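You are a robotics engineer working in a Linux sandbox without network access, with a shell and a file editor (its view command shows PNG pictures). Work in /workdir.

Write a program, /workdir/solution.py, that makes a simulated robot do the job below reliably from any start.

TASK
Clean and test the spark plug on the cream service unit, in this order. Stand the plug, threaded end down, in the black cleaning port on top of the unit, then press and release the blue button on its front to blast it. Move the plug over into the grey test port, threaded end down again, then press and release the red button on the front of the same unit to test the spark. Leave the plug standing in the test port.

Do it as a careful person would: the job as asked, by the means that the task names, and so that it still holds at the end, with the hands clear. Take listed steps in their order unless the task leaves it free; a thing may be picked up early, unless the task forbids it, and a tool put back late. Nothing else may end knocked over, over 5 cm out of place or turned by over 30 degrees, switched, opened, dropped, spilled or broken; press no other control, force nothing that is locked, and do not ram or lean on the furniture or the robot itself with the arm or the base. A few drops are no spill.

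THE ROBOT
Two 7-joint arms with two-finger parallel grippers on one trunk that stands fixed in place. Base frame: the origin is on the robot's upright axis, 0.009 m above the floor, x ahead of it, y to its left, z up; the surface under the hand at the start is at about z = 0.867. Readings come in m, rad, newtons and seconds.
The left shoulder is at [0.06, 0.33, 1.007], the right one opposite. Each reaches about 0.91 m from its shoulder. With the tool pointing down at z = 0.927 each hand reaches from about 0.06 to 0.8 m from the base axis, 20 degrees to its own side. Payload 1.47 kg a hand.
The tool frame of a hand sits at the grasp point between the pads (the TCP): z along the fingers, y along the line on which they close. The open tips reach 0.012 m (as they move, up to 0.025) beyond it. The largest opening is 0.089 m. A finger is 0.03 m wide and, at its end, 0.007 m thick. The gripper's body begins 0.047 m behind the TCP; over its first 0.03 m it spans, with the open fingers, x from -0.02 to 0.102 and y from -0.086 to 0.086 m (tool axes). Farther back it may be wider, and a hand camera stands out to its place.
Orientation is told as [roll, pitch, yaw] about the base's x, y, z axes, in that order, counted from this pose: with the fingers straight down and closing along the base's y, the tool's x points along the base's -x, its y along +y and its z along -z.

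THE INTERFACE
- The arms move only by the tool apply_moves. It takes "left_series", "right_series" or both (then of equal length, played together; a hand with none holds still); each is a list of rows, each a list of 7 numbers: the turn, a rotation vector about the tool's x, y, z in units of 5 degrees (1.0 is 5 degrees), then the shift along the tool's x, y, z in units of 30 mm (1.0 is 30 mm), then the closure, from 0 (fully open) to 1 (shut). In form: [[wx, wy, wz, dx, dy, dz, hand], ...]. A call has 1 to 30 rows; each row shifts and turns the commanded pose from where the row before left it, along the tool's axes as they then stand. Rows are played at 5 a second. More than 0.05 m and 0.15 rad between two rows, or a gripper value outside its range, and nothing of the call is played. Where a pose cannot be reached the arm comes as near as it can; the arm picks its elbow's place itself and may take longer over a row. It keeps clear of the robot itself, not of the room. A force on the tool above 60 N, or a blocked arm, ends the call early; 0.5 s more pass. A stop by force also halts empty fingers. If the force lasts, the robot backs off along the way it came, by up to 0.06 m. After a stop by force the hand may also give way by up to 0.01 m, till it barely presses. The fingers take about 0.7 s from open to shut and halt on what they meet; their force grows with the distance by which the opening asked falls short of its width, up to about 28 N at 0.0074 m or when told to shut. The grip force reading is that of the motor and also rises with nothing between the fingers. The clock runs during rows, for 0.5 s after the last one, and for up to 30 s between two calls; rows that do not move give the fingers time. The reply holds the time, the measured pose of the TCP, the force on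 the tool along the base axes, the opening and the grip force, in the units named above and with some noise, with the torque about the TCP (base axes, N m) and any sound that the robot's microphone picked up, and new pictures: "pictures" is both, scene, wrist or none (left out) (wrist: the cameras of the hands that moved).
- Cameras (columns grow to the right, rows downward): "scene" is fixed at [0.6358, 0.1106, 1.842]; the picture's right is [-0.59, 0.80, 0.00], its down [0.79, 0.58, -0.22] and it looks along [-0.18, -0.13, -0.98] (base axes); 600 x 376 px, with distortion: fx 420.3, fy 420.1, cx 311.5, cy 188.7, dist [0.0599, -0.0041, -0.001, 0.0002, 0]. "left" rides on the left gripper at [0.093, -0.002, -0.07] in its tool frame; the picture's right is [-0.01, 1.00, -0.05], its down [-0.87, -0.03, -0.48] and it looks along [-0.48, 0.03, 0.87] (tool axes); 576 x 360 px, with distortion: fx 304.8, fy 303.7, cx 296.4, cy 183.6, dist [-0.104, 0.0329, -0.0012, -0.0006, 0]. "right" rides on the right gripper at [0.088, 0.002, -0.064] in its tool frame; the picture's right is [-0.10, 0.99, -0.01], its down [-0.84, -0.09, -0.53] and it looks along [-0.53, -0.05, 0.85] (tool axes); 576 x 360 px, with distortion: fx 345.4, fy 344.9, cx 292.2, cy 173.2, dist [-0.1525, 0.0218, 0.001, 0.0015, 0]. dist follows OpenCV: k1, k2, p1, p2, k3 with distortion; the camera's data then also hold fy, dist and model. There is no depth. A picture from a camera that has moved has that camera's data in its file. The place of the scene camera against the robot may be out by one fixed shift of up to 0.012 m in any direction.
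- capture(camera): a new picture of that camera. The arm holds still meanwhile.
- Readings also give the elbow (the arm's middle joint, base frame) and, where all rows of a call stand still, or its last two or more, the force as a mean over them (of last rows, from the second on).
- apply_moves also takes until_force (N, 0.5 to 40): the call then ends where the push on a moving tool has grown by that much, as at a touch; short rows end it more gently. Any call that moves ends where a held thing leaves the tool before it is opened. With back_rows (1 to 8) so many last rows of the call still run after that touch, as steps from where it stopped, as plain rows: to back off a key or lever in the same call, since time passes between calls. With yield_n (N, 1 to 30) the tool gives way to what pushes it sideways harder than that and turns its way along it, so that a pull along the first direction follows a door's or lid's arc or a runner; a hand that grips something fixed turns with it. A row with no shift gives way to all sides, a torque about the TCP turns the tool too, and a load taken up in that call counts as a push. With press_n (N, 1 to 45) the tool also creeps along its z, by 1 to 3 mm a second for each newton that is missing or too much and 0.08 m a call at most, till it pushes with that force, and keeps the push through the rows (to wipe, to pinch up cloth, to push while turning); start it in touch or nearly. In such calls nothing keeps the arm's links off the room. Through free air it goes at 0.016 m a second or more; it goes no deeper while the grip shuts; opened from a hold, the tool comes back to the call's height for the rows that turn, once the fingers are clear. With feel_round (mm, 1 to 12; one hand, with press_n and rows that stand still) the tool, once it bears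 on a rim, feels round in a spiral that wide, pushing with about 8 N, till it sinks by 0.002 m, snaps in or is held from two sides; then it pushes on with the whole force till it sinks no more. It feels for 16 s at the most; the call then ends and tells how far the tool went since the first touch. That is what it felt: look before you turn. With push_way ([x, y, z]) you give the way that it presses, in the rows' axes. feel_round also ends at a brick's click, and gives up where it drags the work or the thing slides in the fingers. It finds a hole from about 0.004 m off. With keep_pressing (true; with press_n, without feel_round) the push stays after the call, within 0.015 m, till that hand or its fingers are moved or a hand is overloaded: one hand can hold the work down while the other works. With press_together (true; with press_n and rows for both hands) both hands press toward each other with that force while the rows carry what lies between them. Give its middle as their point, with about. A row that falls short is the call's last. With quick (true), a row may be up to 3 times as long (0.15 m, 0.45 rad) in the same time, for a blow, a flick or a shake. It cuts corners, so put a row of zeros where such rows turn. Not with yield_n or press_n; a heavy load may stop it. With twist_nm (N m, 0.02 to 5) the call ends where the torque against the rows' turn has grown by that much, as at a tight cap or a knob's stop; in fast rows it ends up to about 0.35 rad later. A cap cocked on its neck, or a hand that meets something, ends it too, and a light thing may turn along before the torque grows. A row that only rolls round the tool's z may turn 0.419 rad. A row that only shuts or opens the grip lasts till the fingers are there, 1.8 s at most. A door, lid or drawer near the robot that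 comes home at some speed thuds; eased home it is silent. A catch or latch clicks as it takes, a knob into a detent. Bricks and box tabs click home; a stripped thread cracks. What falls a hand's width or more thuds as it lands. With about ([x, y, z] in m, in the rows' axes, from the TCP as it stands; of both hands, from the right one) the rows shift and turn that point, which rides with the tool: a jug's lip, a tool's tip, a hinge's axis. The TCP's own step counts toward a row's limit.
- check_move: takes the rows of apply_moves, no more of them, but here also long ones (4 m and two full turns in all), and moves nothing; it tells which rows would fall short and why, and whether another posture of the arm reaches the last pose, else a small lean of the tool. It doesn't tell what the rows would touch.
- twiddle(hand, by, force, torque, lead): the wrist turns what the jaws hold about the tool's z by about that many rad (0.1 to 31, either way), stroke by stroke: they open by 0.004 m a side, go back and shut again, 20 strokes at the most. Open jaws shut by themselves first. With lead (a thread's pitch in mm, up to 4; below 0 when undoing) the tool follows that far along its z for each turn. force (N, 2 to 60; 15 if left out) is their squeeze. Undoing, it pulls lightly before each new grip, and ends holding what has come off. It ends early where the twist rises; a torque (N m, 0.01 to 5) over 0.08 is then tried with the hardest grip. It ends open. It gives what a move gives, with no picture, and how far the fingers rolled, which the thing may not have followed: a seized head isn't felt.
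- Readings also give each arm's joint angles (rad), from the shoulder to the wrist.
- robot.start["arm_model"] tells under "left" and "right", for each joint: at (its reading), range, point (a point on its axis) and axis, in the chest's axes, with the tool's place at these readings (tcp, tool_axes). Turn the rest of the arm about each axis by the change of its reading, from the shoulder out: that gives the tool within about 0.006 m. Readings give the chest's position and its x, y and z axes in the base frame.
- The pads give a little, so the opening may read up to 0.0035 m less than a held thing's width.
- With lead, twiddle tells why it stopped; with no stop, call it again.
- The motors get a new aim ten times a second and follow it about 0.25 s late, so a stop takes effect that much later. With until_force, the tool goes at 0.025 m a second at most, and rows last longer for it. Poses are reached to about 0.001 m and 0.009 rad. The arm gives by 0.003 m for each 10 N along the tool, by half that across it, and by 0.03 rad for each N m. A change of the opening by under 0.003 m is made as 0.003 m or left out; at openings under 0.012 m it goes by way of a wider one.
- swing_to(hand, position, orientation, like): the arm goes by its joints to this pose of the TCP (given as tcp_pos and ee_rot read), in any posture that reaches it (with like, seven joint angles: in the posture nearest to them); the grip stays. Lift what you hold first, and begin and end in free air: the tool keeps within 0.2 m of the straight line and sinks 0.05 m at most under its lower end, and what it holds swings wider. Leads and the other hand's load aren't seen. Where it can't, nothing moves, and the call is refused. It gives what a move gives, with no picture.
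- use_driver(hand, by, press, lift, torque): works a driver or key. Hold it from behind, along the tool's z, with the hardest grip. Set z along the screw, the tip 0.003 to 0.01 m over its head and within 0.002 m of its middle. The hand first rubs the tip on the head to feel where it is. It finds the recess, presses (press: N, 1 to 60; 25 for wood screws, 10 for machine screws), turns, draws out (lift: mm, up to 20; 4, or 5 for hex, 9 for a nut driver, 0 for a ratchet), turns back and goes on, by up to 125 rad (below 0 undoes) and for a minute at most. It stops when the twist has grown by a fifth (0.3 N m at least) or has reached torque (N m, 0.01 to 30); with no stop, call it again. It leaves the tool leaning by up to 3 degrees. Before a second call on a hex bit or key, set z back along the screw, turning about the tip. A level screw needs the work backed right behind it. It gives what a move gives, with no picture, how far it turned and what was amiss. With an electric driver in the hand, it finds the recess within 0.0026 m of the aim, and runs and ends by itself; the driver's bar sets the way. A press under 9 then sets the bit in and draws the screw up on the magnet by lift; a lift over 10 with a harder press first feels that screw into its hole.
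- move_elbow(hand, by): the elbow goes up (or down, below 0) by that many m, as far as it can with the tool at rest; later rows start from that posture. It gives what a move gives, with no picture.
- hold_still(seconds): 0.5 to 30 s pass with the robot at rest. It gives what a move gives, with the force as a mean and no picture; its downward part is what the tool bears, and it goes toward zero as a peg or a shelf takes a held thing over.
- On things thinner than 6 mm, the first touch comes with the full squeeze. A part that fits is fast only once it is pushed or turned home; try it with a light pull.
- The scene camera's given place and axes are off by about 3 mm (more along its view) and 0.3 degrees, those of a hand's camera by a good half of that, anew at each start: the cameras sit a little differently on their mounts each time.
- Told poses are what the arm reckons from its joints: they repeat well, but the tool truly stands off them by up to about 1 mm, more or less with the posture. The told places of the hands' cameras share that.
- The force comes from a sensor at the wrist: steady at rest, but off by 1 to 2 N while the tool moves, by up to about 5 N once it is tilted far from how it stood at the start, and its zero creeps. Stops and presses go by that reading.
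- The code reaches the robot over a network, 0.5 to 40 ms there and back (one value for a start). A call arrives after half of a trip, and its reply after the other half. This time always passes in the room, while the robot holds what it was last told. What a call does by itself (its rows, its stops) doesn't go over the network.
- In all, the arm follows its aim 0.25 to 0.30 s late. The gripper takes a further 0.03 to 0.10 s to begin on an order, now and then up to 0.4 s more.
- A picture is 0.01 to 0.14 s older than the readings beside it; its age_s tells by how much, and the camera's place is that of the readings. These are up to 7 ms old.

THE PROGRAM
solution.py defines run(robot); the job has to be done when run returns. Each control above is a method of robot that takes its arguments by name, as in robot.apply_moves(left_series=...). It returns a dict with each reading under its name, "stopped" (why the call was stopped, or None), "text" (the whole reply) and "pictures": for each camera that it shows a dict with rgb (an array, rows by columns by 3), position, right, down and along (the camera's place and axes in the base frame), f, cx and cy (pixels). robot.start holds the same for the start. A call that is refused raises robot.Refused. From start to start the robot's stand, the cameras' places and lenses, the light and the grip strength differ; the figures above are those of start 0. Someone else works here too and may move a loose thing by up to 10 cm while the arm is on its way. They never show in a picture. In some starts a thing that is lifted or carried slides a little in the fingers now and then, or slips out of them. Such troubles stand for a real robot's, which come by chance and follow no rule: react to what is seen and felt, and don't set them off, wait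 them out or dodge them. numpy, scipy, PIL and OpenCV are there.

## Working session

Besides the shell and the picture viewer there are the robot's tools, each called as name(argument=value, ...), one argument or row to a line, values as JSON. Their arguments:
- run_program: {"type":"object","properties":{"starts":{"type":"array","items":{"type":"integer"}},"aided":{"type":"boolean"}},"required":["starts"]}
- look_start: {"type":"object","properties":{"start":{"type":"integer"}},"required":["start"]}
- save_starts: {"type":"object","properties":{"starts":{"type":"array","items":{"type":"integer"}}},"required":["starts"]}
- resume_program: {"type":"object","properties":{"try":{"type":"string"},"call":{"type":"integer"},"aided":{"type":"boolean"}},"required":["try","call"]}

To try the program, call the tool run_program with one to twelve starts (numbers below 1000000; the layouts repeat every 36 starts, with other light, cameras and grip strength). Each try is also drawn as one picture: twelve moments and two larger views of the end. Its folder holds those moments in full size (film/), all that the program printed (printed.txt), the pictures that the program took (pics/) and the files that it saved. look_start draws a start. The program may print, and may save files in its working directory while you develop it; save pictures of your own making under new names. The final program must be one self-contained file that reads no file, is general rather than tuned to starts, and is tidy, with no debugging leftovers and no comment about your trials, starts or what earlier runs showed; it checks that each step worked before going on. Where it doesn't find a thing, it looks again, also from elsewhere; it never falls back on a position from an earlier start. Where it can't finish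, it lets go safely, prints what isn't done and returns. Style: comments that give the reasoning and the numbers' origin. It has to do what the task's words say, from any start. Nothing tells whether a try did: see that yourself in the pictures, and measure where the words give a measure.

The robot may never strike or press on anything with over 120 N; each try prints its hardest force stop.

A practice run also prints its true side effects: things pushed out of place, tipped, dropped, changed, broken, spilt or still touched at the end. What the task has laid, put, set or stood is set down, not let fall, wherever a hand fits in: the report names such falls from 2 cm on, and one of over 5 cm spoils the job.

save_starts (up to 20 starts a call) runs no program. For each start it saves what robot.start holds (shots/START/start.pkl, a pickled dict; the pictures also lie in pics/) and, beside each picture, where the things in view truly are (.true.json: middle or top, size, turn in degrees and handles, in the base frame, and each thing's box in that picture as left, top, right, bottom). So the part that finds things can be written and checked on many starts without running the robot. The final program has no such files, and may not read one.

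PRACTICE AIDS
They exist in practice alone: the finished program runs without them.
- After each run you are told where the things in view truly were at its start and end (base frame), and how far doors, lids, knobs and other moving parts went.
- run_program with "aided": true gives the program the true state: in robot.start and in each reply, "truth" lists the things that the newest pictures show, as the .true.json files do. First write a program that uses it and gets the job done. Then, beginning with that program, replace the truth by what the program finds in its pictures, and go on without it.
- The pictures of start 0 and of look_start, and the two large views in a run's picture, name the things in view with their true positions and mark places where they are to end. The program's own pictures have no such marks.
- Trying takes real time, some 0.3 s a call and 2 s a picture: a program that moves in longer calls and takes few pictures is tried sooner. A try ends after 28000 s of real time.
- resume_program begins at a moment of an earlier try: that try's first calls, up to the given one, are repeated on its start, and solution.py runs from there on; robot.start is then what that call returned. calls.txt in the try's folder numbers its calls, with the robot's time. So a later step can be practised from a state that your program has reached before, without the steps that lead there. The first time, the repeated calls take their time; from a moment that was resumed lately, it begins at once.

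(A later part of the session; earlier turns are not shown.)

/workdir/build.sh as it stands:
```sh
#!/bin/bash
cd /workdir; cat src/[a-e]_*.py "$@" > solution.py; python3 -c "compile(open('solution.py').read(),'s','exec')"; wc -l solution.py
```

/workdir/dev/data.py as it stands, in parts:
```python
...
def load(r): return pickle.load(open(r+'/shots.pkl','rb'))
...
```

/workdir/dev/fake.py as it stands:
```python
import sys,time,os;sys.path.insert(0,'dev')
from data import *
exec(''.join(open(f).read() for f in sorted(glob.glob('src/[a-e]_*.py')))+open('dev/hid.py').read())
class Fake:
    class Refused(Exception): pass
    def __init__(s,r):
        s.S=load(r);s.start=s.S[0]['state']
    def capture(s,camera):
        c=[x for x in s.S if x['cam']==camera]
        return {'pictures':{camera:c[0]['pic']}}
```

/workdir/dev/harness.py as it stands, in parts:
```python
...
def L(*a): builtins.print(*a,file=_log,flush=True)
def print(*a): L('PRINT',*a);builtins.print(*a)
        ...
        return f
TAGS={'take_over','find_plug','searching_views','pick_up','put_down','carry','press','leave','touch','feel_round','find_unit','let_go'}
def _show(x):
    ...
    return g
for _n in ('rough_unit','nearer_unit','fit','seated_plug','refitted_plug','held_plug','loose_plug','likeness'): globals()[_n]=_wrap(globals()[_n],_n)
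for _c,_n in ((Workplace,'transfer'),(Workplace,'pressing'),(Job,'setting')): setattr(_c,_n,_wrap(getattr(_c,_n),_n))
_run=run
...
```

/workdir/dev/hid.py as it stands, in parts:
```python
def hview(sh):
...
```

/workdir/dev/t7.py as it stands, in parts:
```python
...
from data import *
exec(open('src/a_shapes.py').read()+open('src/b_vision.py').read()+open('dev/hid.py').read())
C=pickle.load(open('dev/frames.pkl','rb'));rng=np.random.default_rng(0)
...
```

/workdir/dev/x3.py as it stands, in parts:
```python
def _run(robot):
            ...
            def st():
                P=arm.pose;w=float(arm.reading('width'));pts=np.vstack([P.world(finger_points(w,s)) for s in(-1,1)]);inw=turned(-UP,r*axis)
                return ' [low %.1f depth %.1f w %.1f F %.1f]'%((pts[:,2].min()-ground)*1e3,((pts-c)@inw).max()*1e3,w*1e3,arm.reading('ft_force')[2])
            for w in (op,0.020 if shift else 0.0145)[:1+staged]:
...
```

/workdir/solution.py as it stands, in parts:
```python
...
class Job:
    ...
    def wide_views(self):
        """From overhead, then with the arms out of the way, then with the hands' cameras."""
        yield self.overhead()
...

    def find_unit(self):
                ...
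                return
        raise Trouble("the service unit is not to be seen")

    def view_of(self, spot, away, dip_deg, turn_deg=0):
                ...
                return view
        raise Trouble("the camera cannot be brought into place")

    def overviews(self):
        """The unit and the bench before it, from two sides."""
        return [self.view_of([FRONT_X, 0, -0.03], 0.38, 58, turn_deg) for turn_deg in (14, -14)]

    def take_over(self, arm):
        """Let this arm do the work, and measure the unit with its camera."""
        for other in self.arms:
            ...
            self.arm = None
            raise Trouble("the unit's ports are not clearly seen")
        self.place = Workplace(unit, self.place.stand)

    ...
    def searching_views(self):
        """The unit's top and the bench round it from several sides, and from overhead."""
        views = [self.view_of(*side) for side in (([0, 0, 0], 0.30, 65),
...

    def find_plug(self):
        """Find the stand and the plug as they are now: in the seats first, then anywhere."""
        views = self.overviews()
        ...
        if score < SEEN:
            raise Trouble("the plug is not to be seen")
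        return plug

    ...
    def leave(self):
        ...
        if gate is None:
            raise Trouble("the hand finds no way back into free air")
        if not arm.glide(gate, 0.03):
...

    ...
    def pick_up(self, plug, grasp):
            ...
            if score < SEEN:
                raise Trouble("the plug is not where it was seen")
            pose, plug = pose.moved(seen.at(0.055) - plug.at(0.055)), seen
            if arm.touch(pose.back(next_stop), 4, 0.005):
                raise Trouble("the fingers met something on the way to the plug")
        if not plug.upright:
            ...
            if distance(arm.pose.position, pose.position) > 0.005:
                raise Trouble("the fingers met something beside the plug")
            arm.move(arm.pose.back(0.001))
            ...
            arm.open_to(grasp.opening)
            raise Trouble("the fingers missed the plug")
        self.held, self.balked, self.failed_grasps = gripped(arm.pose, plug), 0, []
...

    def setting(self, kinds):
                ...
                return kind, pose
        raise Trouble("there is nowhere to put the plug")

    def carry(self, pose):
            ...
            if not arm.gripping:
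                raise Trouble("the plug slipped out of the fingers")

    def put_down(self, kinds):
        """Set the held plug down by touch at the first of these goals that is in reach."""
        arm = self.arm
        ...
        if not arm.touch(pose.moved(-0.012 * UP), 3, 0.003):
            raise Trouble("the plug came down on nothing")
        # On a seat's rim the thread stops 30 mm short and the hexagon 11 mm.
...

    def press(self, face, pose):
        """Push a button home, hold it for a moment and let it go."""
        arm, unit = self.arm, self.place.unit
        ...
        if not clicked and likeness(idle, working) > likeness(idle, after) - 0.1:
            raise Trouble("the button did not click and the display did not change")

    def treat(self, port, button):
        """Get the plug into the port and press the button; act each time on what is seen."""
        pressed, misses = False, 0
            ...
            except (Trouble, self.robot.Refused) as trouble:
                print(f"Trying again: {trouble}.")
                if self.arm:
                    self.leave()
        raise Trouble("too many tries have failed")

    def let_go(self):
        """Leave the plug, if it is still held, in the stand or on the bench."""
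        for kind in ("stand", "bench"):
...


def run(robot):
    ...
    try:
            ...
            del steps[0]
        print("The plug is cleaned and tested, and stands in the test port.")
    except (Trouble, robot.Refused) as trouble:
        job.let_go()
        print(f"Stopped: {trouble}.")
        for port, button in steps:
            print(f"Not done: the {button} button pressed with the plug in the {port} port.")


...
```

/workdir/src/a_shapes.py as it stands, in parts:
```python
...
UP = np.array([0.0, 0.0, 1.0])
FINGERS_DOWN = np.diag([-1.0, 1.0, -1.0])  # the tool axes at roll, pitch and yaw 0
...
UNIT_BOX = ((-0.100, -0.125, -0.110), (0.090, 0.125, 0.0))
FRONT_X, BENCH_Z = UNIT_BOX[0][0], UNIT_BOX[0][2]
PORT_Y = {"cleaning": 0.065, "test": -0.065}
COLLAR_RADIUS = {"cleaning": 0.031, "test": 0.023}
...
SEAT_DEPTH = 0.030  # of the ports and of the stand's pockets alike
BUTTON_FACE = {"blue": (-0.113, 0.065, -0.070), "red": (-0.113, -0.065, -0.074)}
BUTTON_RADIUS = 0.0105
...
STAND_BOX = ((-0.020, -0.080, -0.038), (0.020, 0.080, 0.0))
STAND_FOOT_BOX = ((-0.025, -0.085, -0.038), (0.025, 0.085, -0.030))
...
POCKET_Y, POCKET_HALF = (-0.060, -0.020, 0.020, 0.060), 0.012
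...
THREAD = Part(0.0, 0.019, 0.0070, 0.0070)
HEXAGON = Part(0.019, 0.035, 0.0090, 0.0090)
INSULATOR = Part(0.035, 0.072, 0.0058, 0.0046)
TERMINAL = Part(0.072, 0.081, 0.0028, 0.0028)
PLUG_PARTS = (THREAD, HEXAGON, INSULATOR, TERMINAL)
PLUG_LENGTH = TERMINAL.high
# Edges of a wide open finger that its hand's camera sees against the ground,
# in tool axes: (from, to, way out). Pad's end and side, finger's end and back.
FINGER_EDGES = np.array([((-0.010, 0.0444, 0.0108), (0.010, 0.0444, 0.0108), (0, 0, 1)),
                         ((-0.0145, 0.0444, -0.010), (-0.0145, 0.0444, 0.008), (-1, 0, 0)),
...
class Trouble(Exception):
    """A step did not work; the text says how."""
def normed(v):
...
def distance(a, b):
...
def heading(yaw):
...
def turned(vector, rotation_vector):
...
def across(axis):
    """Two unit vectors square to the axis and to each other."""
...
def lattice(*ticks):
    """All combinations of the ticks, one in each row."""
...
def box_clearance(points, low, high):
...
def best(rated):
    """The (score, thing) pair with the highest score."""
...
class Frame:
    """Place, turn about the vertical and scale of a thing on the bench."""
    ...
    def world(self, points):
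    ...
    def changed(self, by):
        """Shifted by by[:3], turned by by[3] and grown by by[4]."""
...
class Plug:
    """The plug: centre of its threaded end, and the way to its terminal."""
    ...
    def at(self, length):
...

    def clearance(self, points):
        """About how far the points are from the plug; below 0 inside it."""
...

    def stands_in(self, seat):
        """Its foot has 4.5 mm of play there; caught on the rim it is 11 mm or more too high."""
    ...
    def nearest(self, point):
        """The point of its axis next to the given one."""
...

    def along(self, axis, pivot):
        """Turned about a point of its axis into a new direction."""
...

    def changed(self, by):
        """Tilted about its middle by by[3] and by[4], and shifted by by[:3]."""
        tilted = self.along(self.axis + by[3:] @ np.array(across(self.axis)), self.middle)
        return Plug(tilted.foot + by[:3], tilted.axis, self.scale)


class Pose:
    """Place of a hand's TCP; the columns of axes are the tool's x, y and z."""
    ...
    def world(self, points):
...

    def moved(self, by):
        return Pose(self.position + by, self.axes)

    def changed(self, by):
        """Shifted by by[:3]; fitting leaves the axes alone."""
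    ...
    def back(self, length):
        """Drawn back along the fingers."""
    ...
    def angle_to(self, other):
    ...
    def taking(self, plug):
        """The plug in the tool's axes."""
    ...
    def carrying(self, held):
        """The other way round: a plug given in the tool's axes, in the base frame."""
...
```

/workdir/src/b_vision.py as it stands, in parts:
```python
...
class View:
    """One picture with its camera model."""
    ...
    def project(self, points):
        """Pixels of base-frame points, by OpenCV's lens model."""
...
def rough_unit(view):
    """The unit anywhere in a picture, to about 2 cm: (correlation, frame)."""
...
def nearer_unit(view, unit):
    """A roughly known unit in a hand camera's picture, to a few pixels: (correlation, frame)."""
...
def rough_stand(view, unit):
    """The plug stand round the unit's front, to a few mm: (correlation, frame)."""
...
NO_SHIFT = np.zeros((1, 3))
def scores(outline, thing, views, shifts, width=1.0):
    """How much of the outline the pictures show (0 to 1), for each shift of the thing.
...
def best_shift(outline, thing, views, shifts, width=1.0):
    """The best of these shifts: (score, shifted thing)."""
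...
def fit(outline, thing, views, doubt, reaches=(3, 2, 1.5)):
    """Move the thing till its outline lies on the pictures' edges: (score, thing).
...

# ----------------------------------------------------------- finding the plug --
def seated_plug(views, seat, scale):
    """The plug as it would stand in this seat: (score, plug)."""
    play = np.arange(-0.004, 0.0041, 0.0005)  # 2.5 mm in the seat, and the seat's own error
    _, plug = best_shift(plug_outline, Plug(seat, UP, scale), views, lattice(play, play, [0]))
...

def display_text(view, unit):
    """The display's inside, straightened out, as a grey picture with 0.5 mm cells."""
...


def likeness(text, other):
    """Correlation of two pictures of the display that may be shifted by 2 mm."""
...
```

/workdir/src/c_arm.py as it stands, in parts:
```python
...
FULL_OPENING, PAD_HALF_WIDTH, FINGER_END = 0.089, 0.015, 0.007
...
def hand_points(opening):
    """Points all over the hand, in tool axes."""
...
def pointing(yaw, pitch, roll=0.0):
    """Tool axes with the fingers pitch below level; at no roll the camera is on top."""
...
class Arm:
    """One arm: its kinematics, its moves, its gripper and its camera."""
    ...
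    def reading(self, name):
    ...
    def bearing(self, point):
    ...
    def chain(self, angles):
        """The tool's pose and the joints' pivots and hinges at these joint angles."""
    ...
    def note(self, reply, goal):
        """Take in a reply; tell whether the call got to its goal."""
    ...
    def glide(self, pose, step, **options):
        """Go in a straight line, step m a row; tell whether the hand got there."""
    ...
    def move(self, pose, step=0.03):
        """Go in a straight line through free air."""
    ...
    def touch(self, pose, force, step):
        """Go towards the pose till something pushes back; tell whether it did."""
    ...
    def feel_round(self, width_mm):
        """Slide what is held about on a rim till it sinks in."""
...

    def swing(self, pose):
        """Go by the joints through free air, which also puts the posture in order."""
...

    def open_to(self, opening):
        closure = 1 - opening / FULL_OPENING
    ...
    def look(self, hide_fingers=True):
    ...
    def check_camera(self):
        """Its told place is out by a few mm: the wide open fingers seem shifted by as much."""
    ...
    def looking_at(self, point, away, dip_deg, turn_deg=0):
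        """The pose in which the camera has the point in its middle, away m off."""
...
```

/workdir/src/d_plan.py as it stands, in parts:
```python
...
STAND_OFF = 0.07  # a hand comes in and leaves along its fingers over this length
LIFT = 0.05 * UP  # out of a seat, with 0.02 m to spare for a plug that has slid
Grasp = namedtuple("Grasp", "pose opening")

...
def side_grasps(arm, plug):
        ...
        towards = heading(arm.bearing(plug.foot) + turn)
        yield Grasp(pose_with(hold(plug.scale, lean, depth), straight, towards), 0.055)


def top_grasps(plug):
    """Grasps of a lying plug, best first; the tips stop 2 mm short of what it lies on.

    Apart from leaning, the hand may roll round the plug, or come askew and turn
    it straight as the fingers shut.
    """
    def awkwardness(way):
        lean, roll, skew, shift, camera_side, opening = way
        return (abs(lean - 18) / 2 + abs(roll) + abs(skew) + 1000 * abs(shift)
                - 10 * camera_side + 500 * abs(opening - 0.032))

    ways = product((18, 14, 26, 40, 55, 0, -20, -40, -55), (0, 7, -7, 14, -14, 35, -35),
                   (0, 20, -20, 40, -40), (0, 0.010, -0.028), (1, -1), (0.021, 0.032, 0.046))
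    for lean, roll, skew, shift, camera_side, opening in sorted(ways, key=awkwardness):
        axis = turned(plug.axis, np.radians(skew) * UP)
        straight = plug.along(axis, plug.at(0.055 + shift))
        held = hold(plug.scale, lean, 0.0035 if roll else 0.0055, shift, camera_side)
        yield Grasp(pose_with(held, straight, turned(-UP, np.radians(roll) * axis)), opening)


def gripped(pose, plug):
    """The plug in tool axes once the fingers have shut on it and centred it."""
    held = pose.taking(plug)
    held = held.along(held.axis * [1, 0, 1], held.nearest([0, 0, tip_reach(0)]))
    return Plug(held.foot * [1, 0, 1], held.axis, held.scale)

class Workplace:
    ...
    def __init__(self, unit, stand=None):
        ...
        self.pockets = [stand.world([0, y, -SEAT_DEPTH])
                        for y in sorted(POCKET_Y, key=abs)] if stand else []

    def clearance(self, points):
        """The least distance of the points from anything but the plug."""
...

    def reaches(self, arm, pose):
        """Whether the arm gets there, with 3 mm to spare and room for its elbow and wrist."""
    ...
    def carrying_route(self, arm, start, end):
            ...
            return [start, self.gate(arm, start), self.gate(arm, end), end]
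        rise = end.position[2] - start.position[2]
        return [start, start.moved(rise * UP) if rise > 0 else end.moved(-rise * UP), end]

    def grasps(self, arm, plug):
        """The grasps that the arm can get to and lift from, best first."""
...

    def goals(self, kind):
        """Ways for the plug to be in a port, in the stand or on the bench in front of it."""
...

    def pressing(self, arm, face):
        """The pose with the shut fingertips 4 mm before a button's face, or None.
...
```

```bash
cd /workdir && cp -r src src_v1 && python3 - <<'EOF'
def sub(path, old, new):
    s=open(path).read(); assert s.count(old)==1,(path,old[:60],s.count(old)); open(path,'w').write(s.replace(old,new))
def between(path, a, b, new):
    s=open(path).read(); i=s.index(a); j=s.index(b,i) if b else len(s); open(path,'w').write(s[:i]+new+s[j:])
A,B,C,D,E=['src/'+n for n in ('a_shapes.py','b_vision.py','c_arm.py','d_plan.py','e_job.py')]

sub(A,'''PLUG_LENGTH = TERMINAL.high
''','''PLUG_LENGTH = TERMINAL.high
GRIP_HEIGHT = (INSULATOR.low + INSULATOR.high) / 2
TAPER = 2 * (INSULATOR.radius - INSULATOR.top_radius) / (INSULATOR.high - INSULATOR.low)
''')
sub(A,'''    def along(self, axis, pivot):''','''    def moved(self, by):
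        return Plug(self.foot + by, self.axis, self.scale)

    def along(self, axis, pivot):''')
sub(A,'''        tilted = self.along(self.axis + by[3:] @ np.array(across(self.axis)), self.middle)
        return Plug(tilted.foot + by[:3], tilted.axis, self.scale)
''','''        axis = self.axis + by[3:] @ np.array(across(self.axis))
        return self.along(axis, self.middle).moved(by[:3])
''')

between(B,'''


# ----------------------------------------------------------- finding the plug --''','def display_text','''

# ---------------------------------------------------------- finding the plug --
def seated_plug(views, seat, scale):
    """The plug as it would stand in this seat, or with its hexagon on the rim: (score, plug)."""
    play = np.arange(-0.004, 0.0041, 0.0005)  # 2.5 mm in the seat, and the seat's own error
    shifts = lattice(play, play, [0, scale * (SEAT_DEPTH - HEXAGON.low)])
    _, plug = best_shift(plug_outline, Plug(seat, UP, scale), views, shifts)
    return fit(plug_outline, plug, views, [0.002, 0.002, 0.001, 0.1, 0.1], (3, 2))


def refitted_plug(views, plug):
    """A plug known to about 5 mm, in pictures from nearby: (score in the newest, plug)."""
    ticks = np.arange(-0.005, 0.0051, 0.0005)
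    sideways = across(normed(plug.middle - views[-1].position))
    _, plug = best_shift(plug_outline, plug, views[-1:], lattice(ticks, ticks) @ sideways, 1.5)
    _, plug = fit(plug_outline, plug, views, [0.002, 0.002, 0.002, 0.1, 0.1], (5, 3, 2))
    return best_shift(plug_outline, plug, views[-1:], NO_SHIFT)


def held_plug(view, pose, expected):
    """The plug between the fingers, where it may have slid or turned: (score, plug)."""
    closing, pivot = pose.axes[:, 1], expected.nearest(pose.position)
    # Sideways it cannot slide: what shows there is the error of the camera's place.
    tried = lattice(np.arange(-0.02, 0.0081, 0.0005), np.arange(-0.003, 0.0031, 0.00025))
    found = []
    for turn in np.radians(range(-30, 31, 2)):
        plug = expected.along(turned(expected.axis, turn * closing), pivot)
        shifts = tried @ [plug.axis, closing]
        # Seen almost end-on, a turn is hard to tell from a slide: it has to show clearly.
        doubt = 0.06 * (turn != 0) + 0.05 * abs(turn) + 3 * abs(tried[:, 0])
        score = scores(plug_outline, plug, [view], shifts, 1.5) - doubt
        found.append((score.max(), plug.moved(shifts[np.argmax(score)])))
    return best(found)


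def white_rods(views, spots, scale, count):
    """Guesses at a plug in any attitude: the spots where most pictures show a thin white rod."""
    def slim_things(view):
        # In blue light the ceramic outshines the bench, the cream paint and the wood.
        blue = np.log(view.image[..., 2] + 0.15)
        width = 2 * INSULATOR.radius * view.focal[0] / distance(view.position, spots.mean(0))
        disc = cv2.getStructuringElement(cv2.MORPH_ELLIPSE, (2 * int(width) + 1,) * 2)
        light, dark = (np.minimum(cv2.morphologyEx(blue, kind, disc), 0.6)
                       for kind in (cv2.MORPH_TOPHAT, cv2.MORPH_BLACKHAT))
        return cv2.GaussianBlur((light - dark / 2) * view.usable, (0, 0), width / 5)

    def votes(points):
        return sum(map_coordinates(image, np.moveaxis(view.project(points), -1, 0)[::-1], order=1)
                   for image, view in zip(maps, views))

    def votes_along(part, feet):
        lengths = np.linspace(part.low + 0.003, part.high - 0.003, 4)
        return sum(votes(feet + scale * length * axes) for length in lengths)

    maps = [slim_things(view) for view in views]
    yaw, rise = np.radians(lattice(range(0, 360, 6), range(-84, 90, 12))).T
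    axes = np.column_stack([np.cos(yaw) * np.cos(rise), np.sin(yaw) * np.cos(rise), np.sin(rise)])
    tally = votes(spots)
    for _ in range(count):
        spot = spots[np.argmax(tally)]
        tally[distance(spots, spot) < 0.035] = -np.inf
        centres = spot + 0.004 * lattice(*[range(-3, 4)] * 3)
        feet = centres[np.argsort(-votes(centres))[:60], None] - scale * GRIP_HEIGHT * axes
        merit = votes_along(INSULATOR, feet) - votes_along(THREAD, feet) / 2  # the thread is dark
        for _ in range(2):  # a rod looks much the same either way round
            i, j = np.unravel_index(np.argmax(merit), merit.shape)
            merit[:, axes @ axes[j] > 0] = -np.inf
            yield Plug(feet[i, j], axes[j], scale)


def loose_plug(views, guess):
    """The plug near a rough guess: (score in the two pictures that show it best, plug)."""
    ticks = np.linspace(-0.003, 0.003, 5)
    shifts = lattice(2 * ticks, ticks, ticks) @ [guess.axis, *across(guess.axis)]
    tilts = lattice([0], [0], [0], (-0.15, 0, 0.15), (-0.15, 0, 0.15))
    _, plug = best(best_shift(plug_outline, guess.changed(tilt), views, shifts, 2)
                   for tilt in tilts)
    _, plug = fit(plug_outline, plug, views, [0.003, 0.003, 0.003, 0.1, 0.1])
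    each = sorted(scores(plug_outline, plug, [view], NO_SHIFT)[0] for view in views)
    return np.mean(each[-2:]), plug


''')

between(C,'    def swing(self, pose):','    def open_to','''    def swung(self, pose, posture):
        """Go by the joints; tell whether the robot has found a way."""
        angles = Rotation.from_matrix(pose.axes @ FINGERS_DOWN).as_euler("xyz")
        try:
            reply = self.robot.swing_to(hand=self.side, position=pose.position.tolist(),
                                        orientation=angles.tolist(), like=posture.tolist())
        except self.robot.Refused:
            return False
        if not self.note(reply, pose):
            raise Trouble(f"a swing ended early: {reply['stopped']}")
        return True

    def swing(self, pose):
        """Go by the joints through free air, which also puts the posture in order."""
        posture = self.posture(pose)
        if posture is None:
            raise Trouble("a pose is out of reach")
        if self.swung(pose, posture):
            return
        # A wide swing with a load may be refused. Short ones along the same way
        # do it, and unlike a straight line they keep the wrist within its range.
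        start, angles = self.aim.position, self.reading("joint angles")
        for share in np.linspace(0, 1, 2 + int(np.abs(posture - angles).max() / 0.4))[1:]:
            between = angles + share * (posture - angles)
            stage = Pose(start + share * (pose.position - start), self.chain(between)[0].axes)
            if not self.swung(stage, between):
                self.move(stage)

''')

sub(D,'Grasp = namedtuple("Grasp", "pose opening")','Grasp = namedtuple("Grasp", "pose opening snug")  # snug: the opening that just clears the plug')
sub(D,'straight, towards), 0.055)','straight, towards), 0.055, None)')
between(D,'def top_grasps','def gripped','''def top_grasps(plug):
    """Grasps of a lying plug, best first; the tips stop 2.5 mm short of what it lies on.

    Apart from leaning, the hand may roll round the plug, or come askew and turn
    it straight as the fingers shut. As a last resort it takes the hexagon.
    """
    def awkwardness(way):
        lean, roll, skew, shift, camera_side, opening = way
        return (abs(lean - 18) / 2 + abs(roll) + abs(skew) + 1000 * abs(shift)
                - 10 * camera_side + 500 * abs(opening - 0.032))

    ways = product((18, 26, 40, 55, 0, -20, -40, -55), (0, 10, -10, 19, -19, 28, -28),
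                   (0, 20, -20, 40, -40), (0, 0.010, -0.028), (1, -1), (0.021, 0.032, 0.046))
    for lean, roll, skew, shift, camera_side, opening in sorted(ways, key=awkwardness):
        roll, axis = np.radians(roll), turned(plug.axis, np.radians(skew) * UP)
        # It lies on a flat of its hexagon; rolled, the lower finger meets the ground sooner.
        height = plug.scale * HEXAGON.radius * np.cos(np.pi / 6)
        depth = (height - 0.0025 - (opening / 2 + FINGER_END) * abs(np.sin(roll))) / np.cos(roll)
        pose = pose_with(hold(plug.scale, lean, depth, shift, camera_side),
                         plug.along(axis, plug.at(GRIP_HEIGHT + shift)), turned(-UP, roll * axis))
        part = HEXAGON if shift < 0 else INSULATOR
        yield Grasp(pose, opening, 2 * plug.scale * part.radius + 0.003)


''')
between(D,'    def clearance(self, points):','    def reaches','''    def gaps(self, points):
        """How far each point is from anything but the plug; seats count as solid."""
        local = self.unit.local(points)
        buttons = [(np.subtract(face, [0, BUTTON_RADIUS, BUTTON_RADIUS]),
                    (FRONT_X, face[1] + BUTTON_RADIUS, face[2] + BUTTON_RADIUS))
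                   for face in BUTTON_FACE.values()]
        gaps = [box_clearance(local, *box) for box in (UNIT_BOX, *buttons, *self.SURROUNDINGS)]
        gaps += [np.maximum(distance(local[..., :2], [0, y]) - COLLAR_RADIUS[port],
                            local[..., 2] - SEAT_DEPTH) for port, y in PORT_Y.items()]
        if self.stand:
            gaps += [box_clearance(self.stand.local(points), *box)
                     for box in (STAND_BOX, STAND_FOOT_BOX)]
        return self.unit.scale * np.min(gaps, 0)

    def clearance(self, points):
        return self.gaps(points).min()

    def resting_spots(self):
        """Where a loose plug's insulator can be: up to its length above the bench or the unit."""
        heights = np.arange(0.007, PLUG_LENGTH, 0.005)
        over_bench = lattice(np.arange(-0.45, 0.2, 0.005), np.arange(-0.4, 0.4, 0.005),
                             BENCH_Z + heights)
        over_unit = lattice(np.arange(-0.13, 0.12, 0.005), np.arange(-0.15, 0.15, 0.005), heights)
        spots = self.unit.world(np.vstack([over_bench, over_unit]))
        return spots[self.gaps(spots) > 0]

''')
sub(D,'''        rise = end.position[2] - start.position[2]
''','''        rise = end.position[2] - start.position[2]
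        if abs(rise) < 0.005:
            return [start, end]
''')
sub(D,'''                        for y in sorted(POCKET_Y, key=abs)] if stand else []
''','''                        for y in sorted(POCKET_Y, key=abs)] if stand else []
        self.seats = [*self.ports.values(), *self.pockets]
''')
between(D,'    def goals(self, kind):','    def pressing','''    def goals(self, kind, plug):
        """Ways for the plug to be in a port, the stand, the seat below it or on the bench."""
        if kind != "bench":
            seats = {"stand": self.pockets, **{port: [seat] for port, seat in self.ports.items()},
                     "below": [seat for seat in self.seats
                               if distance(seat[:2], plug.foot[:2]) < POCKET_HALF]}
            return [Plug(seat, UP, plug.scale) for seat in seats[kind]]
        lying = [Plug(self.unit.world([x, y - side * PLUG_LENGTH / 2, BENCH_Z + HEXAGON.radius]),
                      side * self.unit.axes[1], plug.scale)
                 for x, y, side in product((-0.29, -0.19), (0, 0.08, -0.05), (1, -1))]
        room = 0.04  # to be left all round; measured that high up, so that the bench does not count
        return [goal for goal in lying
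                if self.clearance(np.linspace(goal.foot, goal.at(PLUG_LENGTH)) + room * UP) > room]

    def setting(self, arm, held, start, kind):
        """The pose that sets the held plug down at such a goal, coming from start, or None."""
        for goal in self.goals(kind, start.carrying(held)):
            pose = pose_with(held, goal, heading(arm.bearing(goal.foot)) if goal.upright else -UP)
            if not goal.upright:  # with a deep grip the fingertips meet the bench first
                short = 0.002 - self.clearance(pose.world(hand_points(0.02)))
                pose = pose.moved(np.clip(short, 0, 0.015) * UP)
            route = self.carrying_route(arm, start, pose.moved(LIFT))
            if self.passable(arm, route[1:] + [pose], 0.02):
                return pose
        return None

    def transfer(self, arms, plug, port, failed):
        """The arm and the grasp for the plug's next move towards the port.

        What cannot go there at once goes to the stand, where either hand can take
        it anew, or else to the bench. Poses like the failed ones come last.
        """
        def failures(grasp):
            return sum(distance(grasp.pose.position, pose.position) < 0.008
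                       and grasp.pose.angle_to(pose) < 0.2 for pose in failed)

        @cache
        def choice(arm):
            return sorted(islice(self.grasps(arm, plug), 40), key=failures)

        in_stand = any(plug.stands_in(pocket) for pocket in self.pockets)
        for kind, arm in product([port] if in_stand else [port, "stand", "bench"], arms):
            for grasp in choice(arm):
                if self.setting(arm, gripped(grasp.pose, plug), grasp.pose.moved(LIFT), kind):
                    return arm, grasp
        raise Trouble("no hand can take the plug from where it is")

''')
EOF
cat > src/e_job.py <<'EOF'


# ----------------------------------------------------------------------- job --
STEPS = (("cleaning", "blue"), ("test", "red"))
# Shares of an outline. Stray edges make up 0.4 of one at most, so near a half
# proves the thing; less will do where it is expected and partly hidden.
SEEN, GLIMPSED = 0.47, 0.33


class Job:
    def __init__(self, robot):
        self.robot = robot
        self.arms = [Arm(robot, side) for side in ("left", "right")]
        # Each hand rests in front of its shoulder, as high as it starts.
        self.rest = {arm: Pose([0.36, 1.2 * arm.shoulder[1], arm.aim.position[2]], pointing(0, 1.2))
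                     for arm in self.arms}
        self.arm = None  # the one at work
        self.place = None  # as that arm's camera sees it: each camera has its own small error
        self.held = None  # the plug in the tool's axes while it is held
        self.grip_width = None
        self.balked = 0  # how often it would not go into a seat with this grip
        self.set_down = False  # whether it got to where it is by hand, and not by falling
        self.failed_grasps = []

    @property
    def holding(self):
        return self.held is not None and self.arm.gripping

    # Looking
    def overhead(self):
        return View(self.robot.capture(camera="scene")["pictures"]["scene"])

    def wide_views(self):
        """From overhead, then with the arms out of the way, then with the hands' cameras."""
        yield self.overhead()
        for arm in self.arms:
            arm.swing(self.rest[arm])
        yield self.overhead()
        for arm in self.arms:
            for yaw in (0, 0.6, -0.6):
                arm.swing(Pose(self.rest[arm].position + [0.1, 0, 0.15], pointing(yaw, 0.4)))
                yield arm.look()
            arm.swing(self.rest[arm])

    def find_unit(self):
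        for view in self.wide_views():
            match, unit = rough_unit(view)
            if match > 0.55:  # more than a plain light box would correlate
                self.place = Workplace(unit)
                self.arms.sort(key=lambda arm: distance(arm.shoulder, unit.origin))
                return
        raise Trouble("the service unit is not to be seen")

    def views_of(self, spot, away, *sides):
        """Pictures of a spot (in unit axes) from these (dip, turn) sides, or the nearest in reach."""
        arm, place, views = self.arm, self.place, []
        for dip_deg, turn_deg in sides:
            for more_deg in (0, 10, -10, 20, -20, -30):
                pose = arm.looking_at(place.unit.world(spot), away, dip_deg + more_deg, turn_deg)
                if place.passable(arm, [place.gate(arm, pose), pose], FULL_OPENING):
                    self.come_to(pose, FULL_OPENING)
                    views.append(arm.look())
                    self.leave()
                    break
        return views

    def overviews(self):
        """The unit and the bench before it, from two sides."""
        views = self.views_of([FRONT_X, 0, -0.03], 0.38, (58, 14), (58, -14))
        if not views:
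            raise Trouble("the camera cannot be brought into place")
        return views

    def take_over(self, arm):
        """Let this arm do the work, and measure the unit with its camera."""
        for other in self.arms:
            if other is not arm:
                other.swing(self.rest[other])
        self.arm, doubt = arm, [0.02, 0.02, 0.02, 0.05, 0.02]
        self.views_of([FRONT_X, 0, -0.03], 0.38, (58, 0))  # the light bench is then behind the fingers
        arm.check_camera()
        views = self.overviews()
        _, unit = nearer_unit(views[0], self.place.unit)
        _, unit = fit(unit_outline, unit, views[:1], doubt, (6, 3, 2))
        # With the hand turned as it will be at the ports, the camera's error is
        # the same for the plug as for the port and drops out.
        views += self.views_of([0, 0, SEAT_DEPTH], 0.24, (52, 0))
        score, unit = fit(unit_outline, unit, views, doubt, (8, 4, 2))
        if score < SEEN:
            self.arm = None
            raise Trouble("the unit's ports are not clearly seen")
        self.place = Workplace(unit, self.place.stand)

    def find_stand(self, views):
        unit = self.place.unit
        _, stand = best(rough_stand(view, unit) for view in views)
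        score, stand = fit(stand_outline, stand, views, [0.005, 0.005, 0.001, 0.05, 0])
        self.place = Workplace(unit, stand if score > SEEN else None)

    def searching_views(self):
        """The unit's top and the bench round it from several sides, and from overhead."""
        views = self.views_of([0, 0, 0], 0.30, (65, 0))
        for x, y in ((-0.14, 0.12), (-0.14, -0.12), (-0.29, 0)):
            views += self.views_of([x, y, BENCH_Z], 0.38, (80, 0))
        self.arm.swing(self.rest[self.arm])
        # The overhead camera's place is out by up to 0.015 m; the unit shows by how much.
        overhead, unit, ticks = self.overhead(), self.place.unit, np.arange(-0.02, 0.0201, 0.001)
        _, seen = best_shift(unit_outline, unit, [overhead], lattice(ticks, ticks, [0]))
        overhead.position -= seen.origin - unit.origin
        return views + [overhead]

    def closer_look(self, guess):
        """Check and measure a guess at the plug from all round it: (score, plug)."""
        grip = guess.at(GRIP_HEIGHT)
        views = self.views_of(self.place.unit.local(grip), 0.27,
                              (70, 45), (55, 0), (70, -45), (90, 0))
        if len(views) < 2:
            return 0, guess
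        rods = white_rods(views, grip + 0.004 * lattice(*[range(-8, 9)] * 3), guess.scale, 1)
        return best(loose_plug(views, rod) for rod in (guess, *rods))

    def find_plug(self, thorough):
        """Find the stand and the plug as they are now: in the seats first, then anywhere."""
        views, scale = self.overviews(), self.place.unit.scale
        self.find_stand(views)
        score, plug = best(seated_plug(views, seat, scale) for seat in self.place.seats)
        if score > SEEN and not thorough:
            return plug
        views += self.searching_views()
        self.find_stand(views)
        rods = white_rods(views, self.place.resting_spots(), scale, 8)
        guesses = [loose_plug(views, rod) for rod in (plug, *rods)]
        for _, guess in sorted(guesses, key=lambda pair: -pair[0])[:3]:
            score, plug = self.closer_look(guess)
            if score > SEEN:
                return plug
        raise Trouble("the plug is not to be seen")

    # Moving
    def come_to(self, pose, opening):
        gate = self.place.gate(self.arm, pose)
        if gate is None:
            raise Trouble("the hand finds no way in")
        self.arm.swing(gate)
        self.arm.open_to(opening)
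        self.arm.move(pose)

    def leave(self):
        """Back the empty hand out of wherever it is, into free air."""
        arm = self.arm
        if arm.aim.position[2] < self.place.unit.world(PLUG_LENGTH * UP)[2] + PAD_HALF_WIDTH:
            arm.glide(arm.aim.back(STAND_OFF), 0.02)
        gate = self.place.gate(arm, arm.aim)
        if gate is None:
            raise Trouble("the hand finds no way back into free air")
        if not arm.glide(gate, 0.03):
            arm.swing(gate)

    def lift_clear(self):
        """Raise the held plug till it is 15 mm from everything, but no farther than need be."""
        plug = self.arm.aim.carrying(self.held)
        points = np.linspace(plug.foot, plug.at(PLUG_LENGTH))
        for rise in np.arange(0, 0.08, 0.005):
            if self.place.clearance(points + rise * UP) > 0.015:
                break
        self.arm.glide(self.arm.aim.moved(rise * UP), 0.015)

    # Handling
    def pick_up(self, plug, grasp):
        arm, pose, views = self.arm, grasp.pose, []
        self.failed_grasps.append(pose)  # till it has worked
        self.come_to(pose.back(STAND_OFF), grasp.opening)
        for next_stop in (0.03, 0.012):  # look twice on the way in: the plug may have been moved
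            views.append(arm.look())
            score, seen = refitted_plug(views, plug)
            if score < (SEEN if plug.upright else GLIMPSED):
                raise Trouble("the plug is not where it was seen")
            if plug.upright:  # a lying one has been measured better, from all round
                pose, plug = pose.moved(seen.at(GRIP_HEIGHT) - plug.at(GRIP_HEIGHT)), seen
            if arm.touch(pose.back(next_stop), 4, 0.005):
                raise Trouble("the fingers met something on the way to the plug")
        if arm.touch(pose, 3, 0.0015) and distance(arm.pose.position, pose.position) > 0.004:
            raise Trouble("the fingers met something beside the plug")
        if grasp.snug:  # the tips feel for the ground, and get nearer to it when almost shut
            for opening in (grasp.opening, grasp.snug):
                arm.open_to(opening)
                arm.touch(pose.back(-0.008), 3, 0.0015)
                arm.move(arm.pose.back(0.0005))
        arm.open_to(0)
        self.grip_width = arm.reading("width")
        if not 0.008 < self.grip_width < 0.023:  # from the insulator to the hexagon
            arm.open_to(grasp.opening)
            raise Trouble("the fingers missed the plug")
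        self.held, self.set_down = gripped(arm.pose, plug), False
        self.balked, self.failed_grasps = 0, []
        arm.move(arm.aim.moved(LIFT), 0.015)

    def check_grip(self):
        """The insulator tapers, so a narrower grip tells how far the plug has slid."""
        if not self.holding:
            raise Trouble("the plug slipped out of the fingers")
        held, narrowed = self.held, self.grip_width - self.arm.reading("width")
        if narrowed > 0.0008:  # the reading wavers by up to 0.6 mm
            # As it is still held, its terminal has not passed the pads' edge.
            slide = min(narrowed / TAPER, held.scale * (TERMINAL.low - GRIP_HEIGHT) + 0.01)
            self.held = held.moved(-slide * held.axis)
            self.grip_width = self.arm.reading("width")
            raise Trouble("the plug slid in the fingers")

    def setting(self, kinds):
        for kind in kinds:
            pose = self.place.setting(self.arm, self.held, self.arm.aim, kind)
            if pose:
                return kind, pose
        raise Trouble("there is nowhere to put the plug")

    def carry(self, pose):
        arm = self.arm
        for stop in self.place.carrying_route(arm, arm.aim, pose)[1:]:
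            if arm.aim.angle_to(stop) > 0.6:
                arm.swing(stop)
            else:
                arm.move(stop, 0.02)
            self.check_grip()

    def lower(self, pose):
        """Go down by touch from just above the pose; return how far short of it the hand stops."""
        arm = self.arm
        arm.move(pose.moved(0.85 * LIFT), 0.005)
        if not arm.touch(pose.moved(-0.015 * UP), 3, 0.003):
            raise Trouble("the plug came down on nothing")
        self.check_grip()
        return arm.pose.position[2] - pose.position[2]

    def insert(self, kind):
        """Lower the plug into the seat under it. On a rim its thread stops 30 mm short, its hexagon 11."""
        arm = self.arm
        score, plug = held_plug(arm.look(hide_fingers=False), arm.pose, arm.pose.carrying(self.held))
        if score > GLIMPSED:
            self.held = arm.pose.taking(plug)
        _, pose = self.setting([kind])
        # A turn between the pads that the camera misses puts the thread ahead or
        # behind. It has 4.5 mm of play to each side, so steps of 6 mm find the bore.
        ahead = np.cross(UP, pose.axes[:, 1])
        if all(self.lower(pose.moved(way * ahead)) > 0.02 for way in (0, 0.006, -0.006, 0.012, -0.012)):
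            self.balked += 1
            raise Trouble("the thread does not find the bore")
        # Pushing would fold a plug that hangs by its terminal; that one is taken anew.
        if arm.pose.position[2] - pose.position[2] > 0.005 and arm.gripping_firmly:
            arm.feel_round(5)

    def put_down(self, kinds):
        """Set the held plug down by touch at the first of these goals that is in reach."""
        self.check_grip()
        kind, pose = self.setting(kinds if self.arm.gripping_firmly else ["below", *kinds])
        self.carry(pose.moved(LIFT))
        if kind == "bench":
            self.lower(pose)
        else:
            self.insert(kind)
        self.set_down, self.held = self.holding, None
        self.arm.open_to(0.035)
        self.leave()

    def press(self, pose):
        """Push a button home, hold it for a moment and let it go."""
        arm, unit = self.arm, self.place.unit
        self.come_to(pose.back(STAND_OFF), 0)
        arm.move(pose.back(0.025))
        arm.touch(pose, 4, 0.004)  # brushing the stand, it presses from where it has got to
        ready, arm.sounds = arm.aim, ""
        idle, unloaded = display_text(arm.look(), unit), arm.reading("ft_force")
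        limit = 42  # the stiffest of controls
        # 4 mm to the button, 5 mm of travel, and the rest for errors and the arm's give.
        for way in np.arange(0.0015, 0.021, 0.0015):
            arm.glide(ready.moved(way * unit.axes[0]), 0.002)
            push = (unloaded - arm.reading("ft_force")) @ unit.axes[0]
            if push > limit:
                break
            if "click" in arm.sounds:  # at two thirds of its travel; at the end the push shoots up
                limit = min(limit, push + 6)
        working = display_text(arm.look(), unit)
        clicked = "click" in arm.sounds
        arm.move(ready)
        after = display_text(arm.look(), unit)
        self.leave()
        if not clicked and likeness(idle, working) > likeness(idle, after) - 0.1:
            raise Trouble("the button did not click and the display did not change")

    def treat(self, port, button):
        """Get the plug into the port and press the button; act each time on what is seen."""
        pressed, misses = False, 0
        for _ in range(20):  # four rounds do when nothing goes wrong
            try:
                if self.arm is None:
                    self.take_over(self.arms[0])
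                if self.holding:
                    self.put_down([port, "stand", "bench"] if self.balked < 2 else ["bench"])
                    continue
                self.held, plug = None, self.find_plug(thorough=len(self.failed_grasps) > 1)
                arms = sorted(self.arms, key=lambda arm: arm is not self.arm)
                if not (self.set_down and plug.stands_in(self.place.ports[port])):
                    pressed = False
                    arm, grasp = self.place.transfer(arms, plug, port, self.failed_grasps)
                    if arm is self.arm:
                        self.pick_up(plug, grasp)
                    else:
                        self.take_over(arm)
                elif pressed:
                    return
                else:
                    pose = self.place.pressing(self.arm, BUTTON_FACE[button])
                    if pose is None:
                        self.take_over(arms[1])
                        continue
                    misses += 1
                    self.press(pose.moved((0.004, 0, -0.004)[misses % 3] * UP))
                    pressed = True
            except (Trouble, self.robot.Refused) as trouble:
                print(f"Trying again: {trouble}.")
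                if self.holding:
                    self.lift_clear()
                elif self.arm:
                    self.leave()
        raise Trouble("too many tries have failed")

    def let_go(self):
        """Leave the plug, if it is still held, in the stand or on the bench."""
        for kind in ("stand", "bench"):
            if self.holding:
                try:
                    self.put_down([kind])
                except (Trouble, self.robot.Refused):
                    self.arm.glide(self.arm.aim.moved(LIFT), 0.02)
        if self.holding:  # then on whatever is below
            self.arm.glide(self.arm.aim.moved(-0.35 * UP), 0.004, until_force=4)
            self.arm.open_to(0.035)
            self.arm.glide(self.arm.aim.moved(2 * LIFT), 0.02)


def run(robot):
    job, steps = Job(robot), list(STEPS)
    try:
        job.find_unit()
        while steps:
            job.treat(*steps[0])
            del steps[0]
        print("The plug is cleaned and tested, and stands in the test port.")
    except (Trouble, robot.Refused) as trouble:
        job.let_go()
        print(f"Stopped: {trouble}.")
        for port, button in steps:
            print(f"Not done: the {button} button pressed with the plug in the {port} port.")
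EOF
./build.sh
cat > dev/t12.py <<'EOF'
exec(open('dev/fake.py').read())
import cProfile
def frames(r):
    o=[]
    for l in open(r+'/log.txt'):
        if l.startswith('FIT') and 'Frame' in l:
            n=[float(x) for x in re.findall(r'-?\d+\.\d*',l)];o.append(Frame(np.array(n[1:4])/1000,np.radians(n[4]),n[5]))
    return o
def go(r,lim):
    S=load(r);F=frames(r);W=Workplace(F[1],F[2]);unit=W.unit;n=0
    for i,sh in enumerate(S):
        if sh['cam']=='scene' and 'searching' in sh['tag'] and (n:=n+1)<=lim:
            V=[hview(x) for x in S[i-6:i+1]];t=np.arange(-.02,.0201,.001)
            _,seen=best_shift(unit_outline,unit,V[-1:],lattice(t,t,[0]));V[-1].position-=seen.origin-unit.origin
            t=time.time();G=sorted([(*loose_plug(V,g),j) for j,g in enumerate(white_rods(V,W.resting_spots(),unit.scale,8))],key=lambda p:-p[0])
            c=[x['centre'] for s in S[i-6:i+1] for x in s['truth'] or [] if x['name']=='used spark plug']
            print(r,i,*['%.2f #%d %s %s |'%(q,j,(p.middle-(c[-1] if c else [.6955,.0604,1.0025]))*1000,p.axis[2].round(2)) for q,p,j in G[:3]],'%.0fs'%(time.time()-t),flush=True)
for a in sys.argv[1:]:
    r,l=a.split(':');go('runs/'+r,int(l))
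EOF
(python3 dev/t12.py 010_start13:2 009_start0:3 009_start7:2 009_start5:1 > /tmp/a.txt &  python3 dev/t12.py 009_start12:8 > /tmp/b.txt; wait); cat /tmp/a.txt /tmp/b.txt
```

```text
1397 solution.py
runs/010_start13 31 0.75 #0 [-1.8  1.  -1.9] 0.51 | 0.50 #10 [-140.6   43.3  -90.5] -0.94 | 0.47 #6 [-149.8   85.5  -88.2] -0.99 | 32s
runs/010_start13 38 0.75 #0 [-2.3  1.1 -1.5] 0.52 | 0.56 #14 [-15.    4.1  -3.6] 1.0 | 0.53 #15 [-26.    8.8   5.2] -0.26 | 31s
runs/009_start0 18 0.70 #2 [1.  1.3 2.7] 0.04 | 0.50 #3 [ -3.8 -20.7  -2.3] 0.53 | 0.48 #5 [-16.   45.3  24. ] -0.65 | 34s
runs/009_start0 27 0.72 #2 [ 1.4 -0.5  1.1] 0.05 | 0.51 #11 [92.6 34.8 30. ] -0.86 | 0.47 #6 [259.4  77.8 121. ] -0.75 | 32s
runs/009_start0 36 0.65 #0 [ 1.3 -0.3  1.2] 0.06 | 0.51 #1 [-28.8  -2.6  10.8] -0.42 | 0.45 #10 [-44.8  61.4  21.1] 0.84 | 29s
runs/009_start7 18 0.53 #4 [-2.   8.  -0.1] 0.06 | 0.50 #8 [-24.    7.4  31. ] 0.9 | 0.50 #1 [-48.8 110.1  18.4] 0.81 | 31s
runs/009_start7 25 0.64 #7 [-0.8 -1.2 -0. ] 0.03 | 0.56 #0 [-61.6 104.5  36.4] -0.99 | 0.50 #1 [-53.5 110.7  20.3] 0.79 | 30s
runs/009_start5 18 0.74 #1 [ 1.8  1.1 -1.7] -0.17 | 0.64 #0 [  6.8   0.2 -13.9] 0.83 | 0.53 #10 [-35.9 223.5   6.8] 0.8 | 30s
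runs/009_start12 18 0.73 #2 [2.2 0.6 1.9] 1.0 | 0.72 #10 [-1.2 -1.7  8.4] 0.99 | 0.49 #8 [-164.7  -52.7 -100.3] -0.94 | 30s
runs/009_start12 27 0.68 #0 [-3.  -3.6  4.4] -0.24 | 0.59 #10 [-154.8  -72.8  -73.9] -0.94 | 0.57 #13 [-16.5 -17.7  41.8] -0.8 | 32s
runs/009_start12 36 0.66 #8 [ 3.3 -2.4  3.5] -0.29 | 0.59 #10 [ 72.9 -35.5  28.9] -0.94 | 0.56 #9 [-3.3 27.7 -5. ] 0.91 | 32s
runs/009_start12 45 0.64 #6 [3.5 0.5 0.5] 0.05 | 0.57 #10 [ 70.1 -36.6  28. ] -0.94 | 0.53 #7 [-5.2 21.2 -4.2] 0.86 | 30s
runs/009_start12 54 0.66 #8 [ 2.1  1.4 17.7] -0.64 | 0.63 #9 [ 3.   1.5 -2. ] 0.37 | 0.53 #10 [ 66.8 -36.   31.4] -0.94 | 34s
runs/009_start12 62 0.69 #11 [2.6 0.7 1. ] 0.18 | 0.66 #10 [ 1.8  0.7 19.3] -0.65 | 0.53 #6 [ 66.  -36.2  31.9] -0.94 | 33s
runs/009_start12 71 0.66 #6 [ 2.4 -2.1  2.7] -0.25 | 0.55 #10 [ 66.  -37.1  28. ] -0.95 | 0.49 #7 [ 3.6 22.7 -8.2] 0.79 | 31s
runs/009_start12 78 0.68 #6 [ 2.5 -0.5  1. ] -0.17 | 0.54 #10 [ 64.9 -37.   30.9] -0.94 | 0.46 #7 [  3.3  22.7 -10. ] 0.77 | 32s
```

```bash
cd /workdir && cat > dev/ed.py <<'EOF'
def sub(path, old, new):
    s=open(path).read(); assert s.count(old)==1,(path,old[:60],s.count(old)); open(path,'w').write(s.replace(old,new))
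def between(path, a, b, new):
    s=open(path).read(); i=s.index(a); j=s.index(b,i) if b else len(s); open(path,'w').write(s[:i]+new+s[j:])
A,B,C,D,E=['src/'+n for n in ('a_shapes.py','b_vision.py','c_arm.py','d_plan.py','e_job.py')]
EOF
python3 - <<'EOF'
exec(open('dev/ed.py').read())
sub(E,'''    # Looking
''','''    @property
    def firm(self):
        """Whether the held plug has more than its terminal between the pads."""
        return self.arm.reading("width") > 2 * self.held.scale * INSULATOR.top_radius

    # Looking
''')
sub(E,'arm.gripping_firmly:','self.firm:')
sub(E,'self.arm.gripping_firmly','self.firm')
between(E,'    def closer_look','    def find_plug','''    def closer_look(self, guess):
        """Check and measure a guess at the plug from all round it: (score, plug)."""
        grip, found = guess.at(GRIP_HEIGHT), []
        views = self.views_of(self.place.unit.local(grip), 0.27,
                              (70, 45), (55, 0), (70, -45), (90, 0))
        if len(views) > 1:
            rods = white_rods(views, grip + 0.004 * lattice(*[range(-8, 9)] * 3), guess.scale, 1)
            found = [loose_plug(views, rod) for rod in (guess, *rods)]
        return best([(0, guess), *(pair for pair in found if self.place.admits(pair[1]))])

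''')
between(E,'        for _, guess in sorted(guesses','    # Moving','''        found = []
        for _, guess in sorted(guesses, key=lambda pair: -pair[0])[:3]:
            found.append(self.closer_look(guess))
            score, plug = best(found)
            if score > UNMISTAKABLE:
                break
        if score < SEEN:
            raise Trouble("the plug is not to be seen")
        return plug

''')
sub(E,'SEEN, GLIMPSED = 0.47, 0.33','GLIMPSED, SEEN, UNMISTAKABLE = 0.33, 0.47, 0.62')
sub(D,'    def resting_spots','''    def admits(self, plug):
        """Whether the plug can be like this: inside nothing, but for its lower half in a seat."""
        low = plug.middle if plug.upright else plug.foot
        return self.clearance(np.linspace(low, plug.at(PLUG_LENGTH))) > 0

    def resting_spots''')
sub('dev/harness.py',"'held_plug','loose_plug',","'held_plug',")
sub('dev/harness.py',"(Job,'setting'))","(Job,'setting'),(Job,'closer_look'),(Job,'lower'))")
sub('dev/harness.py',"'let_go'}","'let_go','closer_look'}")
EOF
cat > dev/drop.py <<'EOF'

_carry=Job.carry;_N=[0];DROPS=2
def carry(self,pose):
    arm=self.arm;rng=np.random.default_rng(int(time.time()*1e3)%2**31);route=self.place.carrying_route(arm,arm.aim,pose)
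    if _N[0]<DROPS and pose.carrying(self.held).upright and len(route)<4 and self.place.unit.local(pose.position)[0]>-0.05:
        _N[0]+=1
        a,b=route[-2:];f=rng.uniform(0.5 if len(route)>2 else 0.15,0.88);arm.move(a)
        arm.move(a.moved(f*(b.position-a.position)+np.r_[rng.uniform(-.005,.005,2),0]))
        L('FAKE DROP',f);arm.closure=1-.02/FULL_OPENING;arm.glide(arm.aim.moved(0.03*normed(b.position-a.position)),0.015);arm.open_to(0)
    _carry(self,pose)
Job.carry=carry
EOF
./build.sh dev/harness.py dev/drop.py
```

```text
1474 solution.py
```

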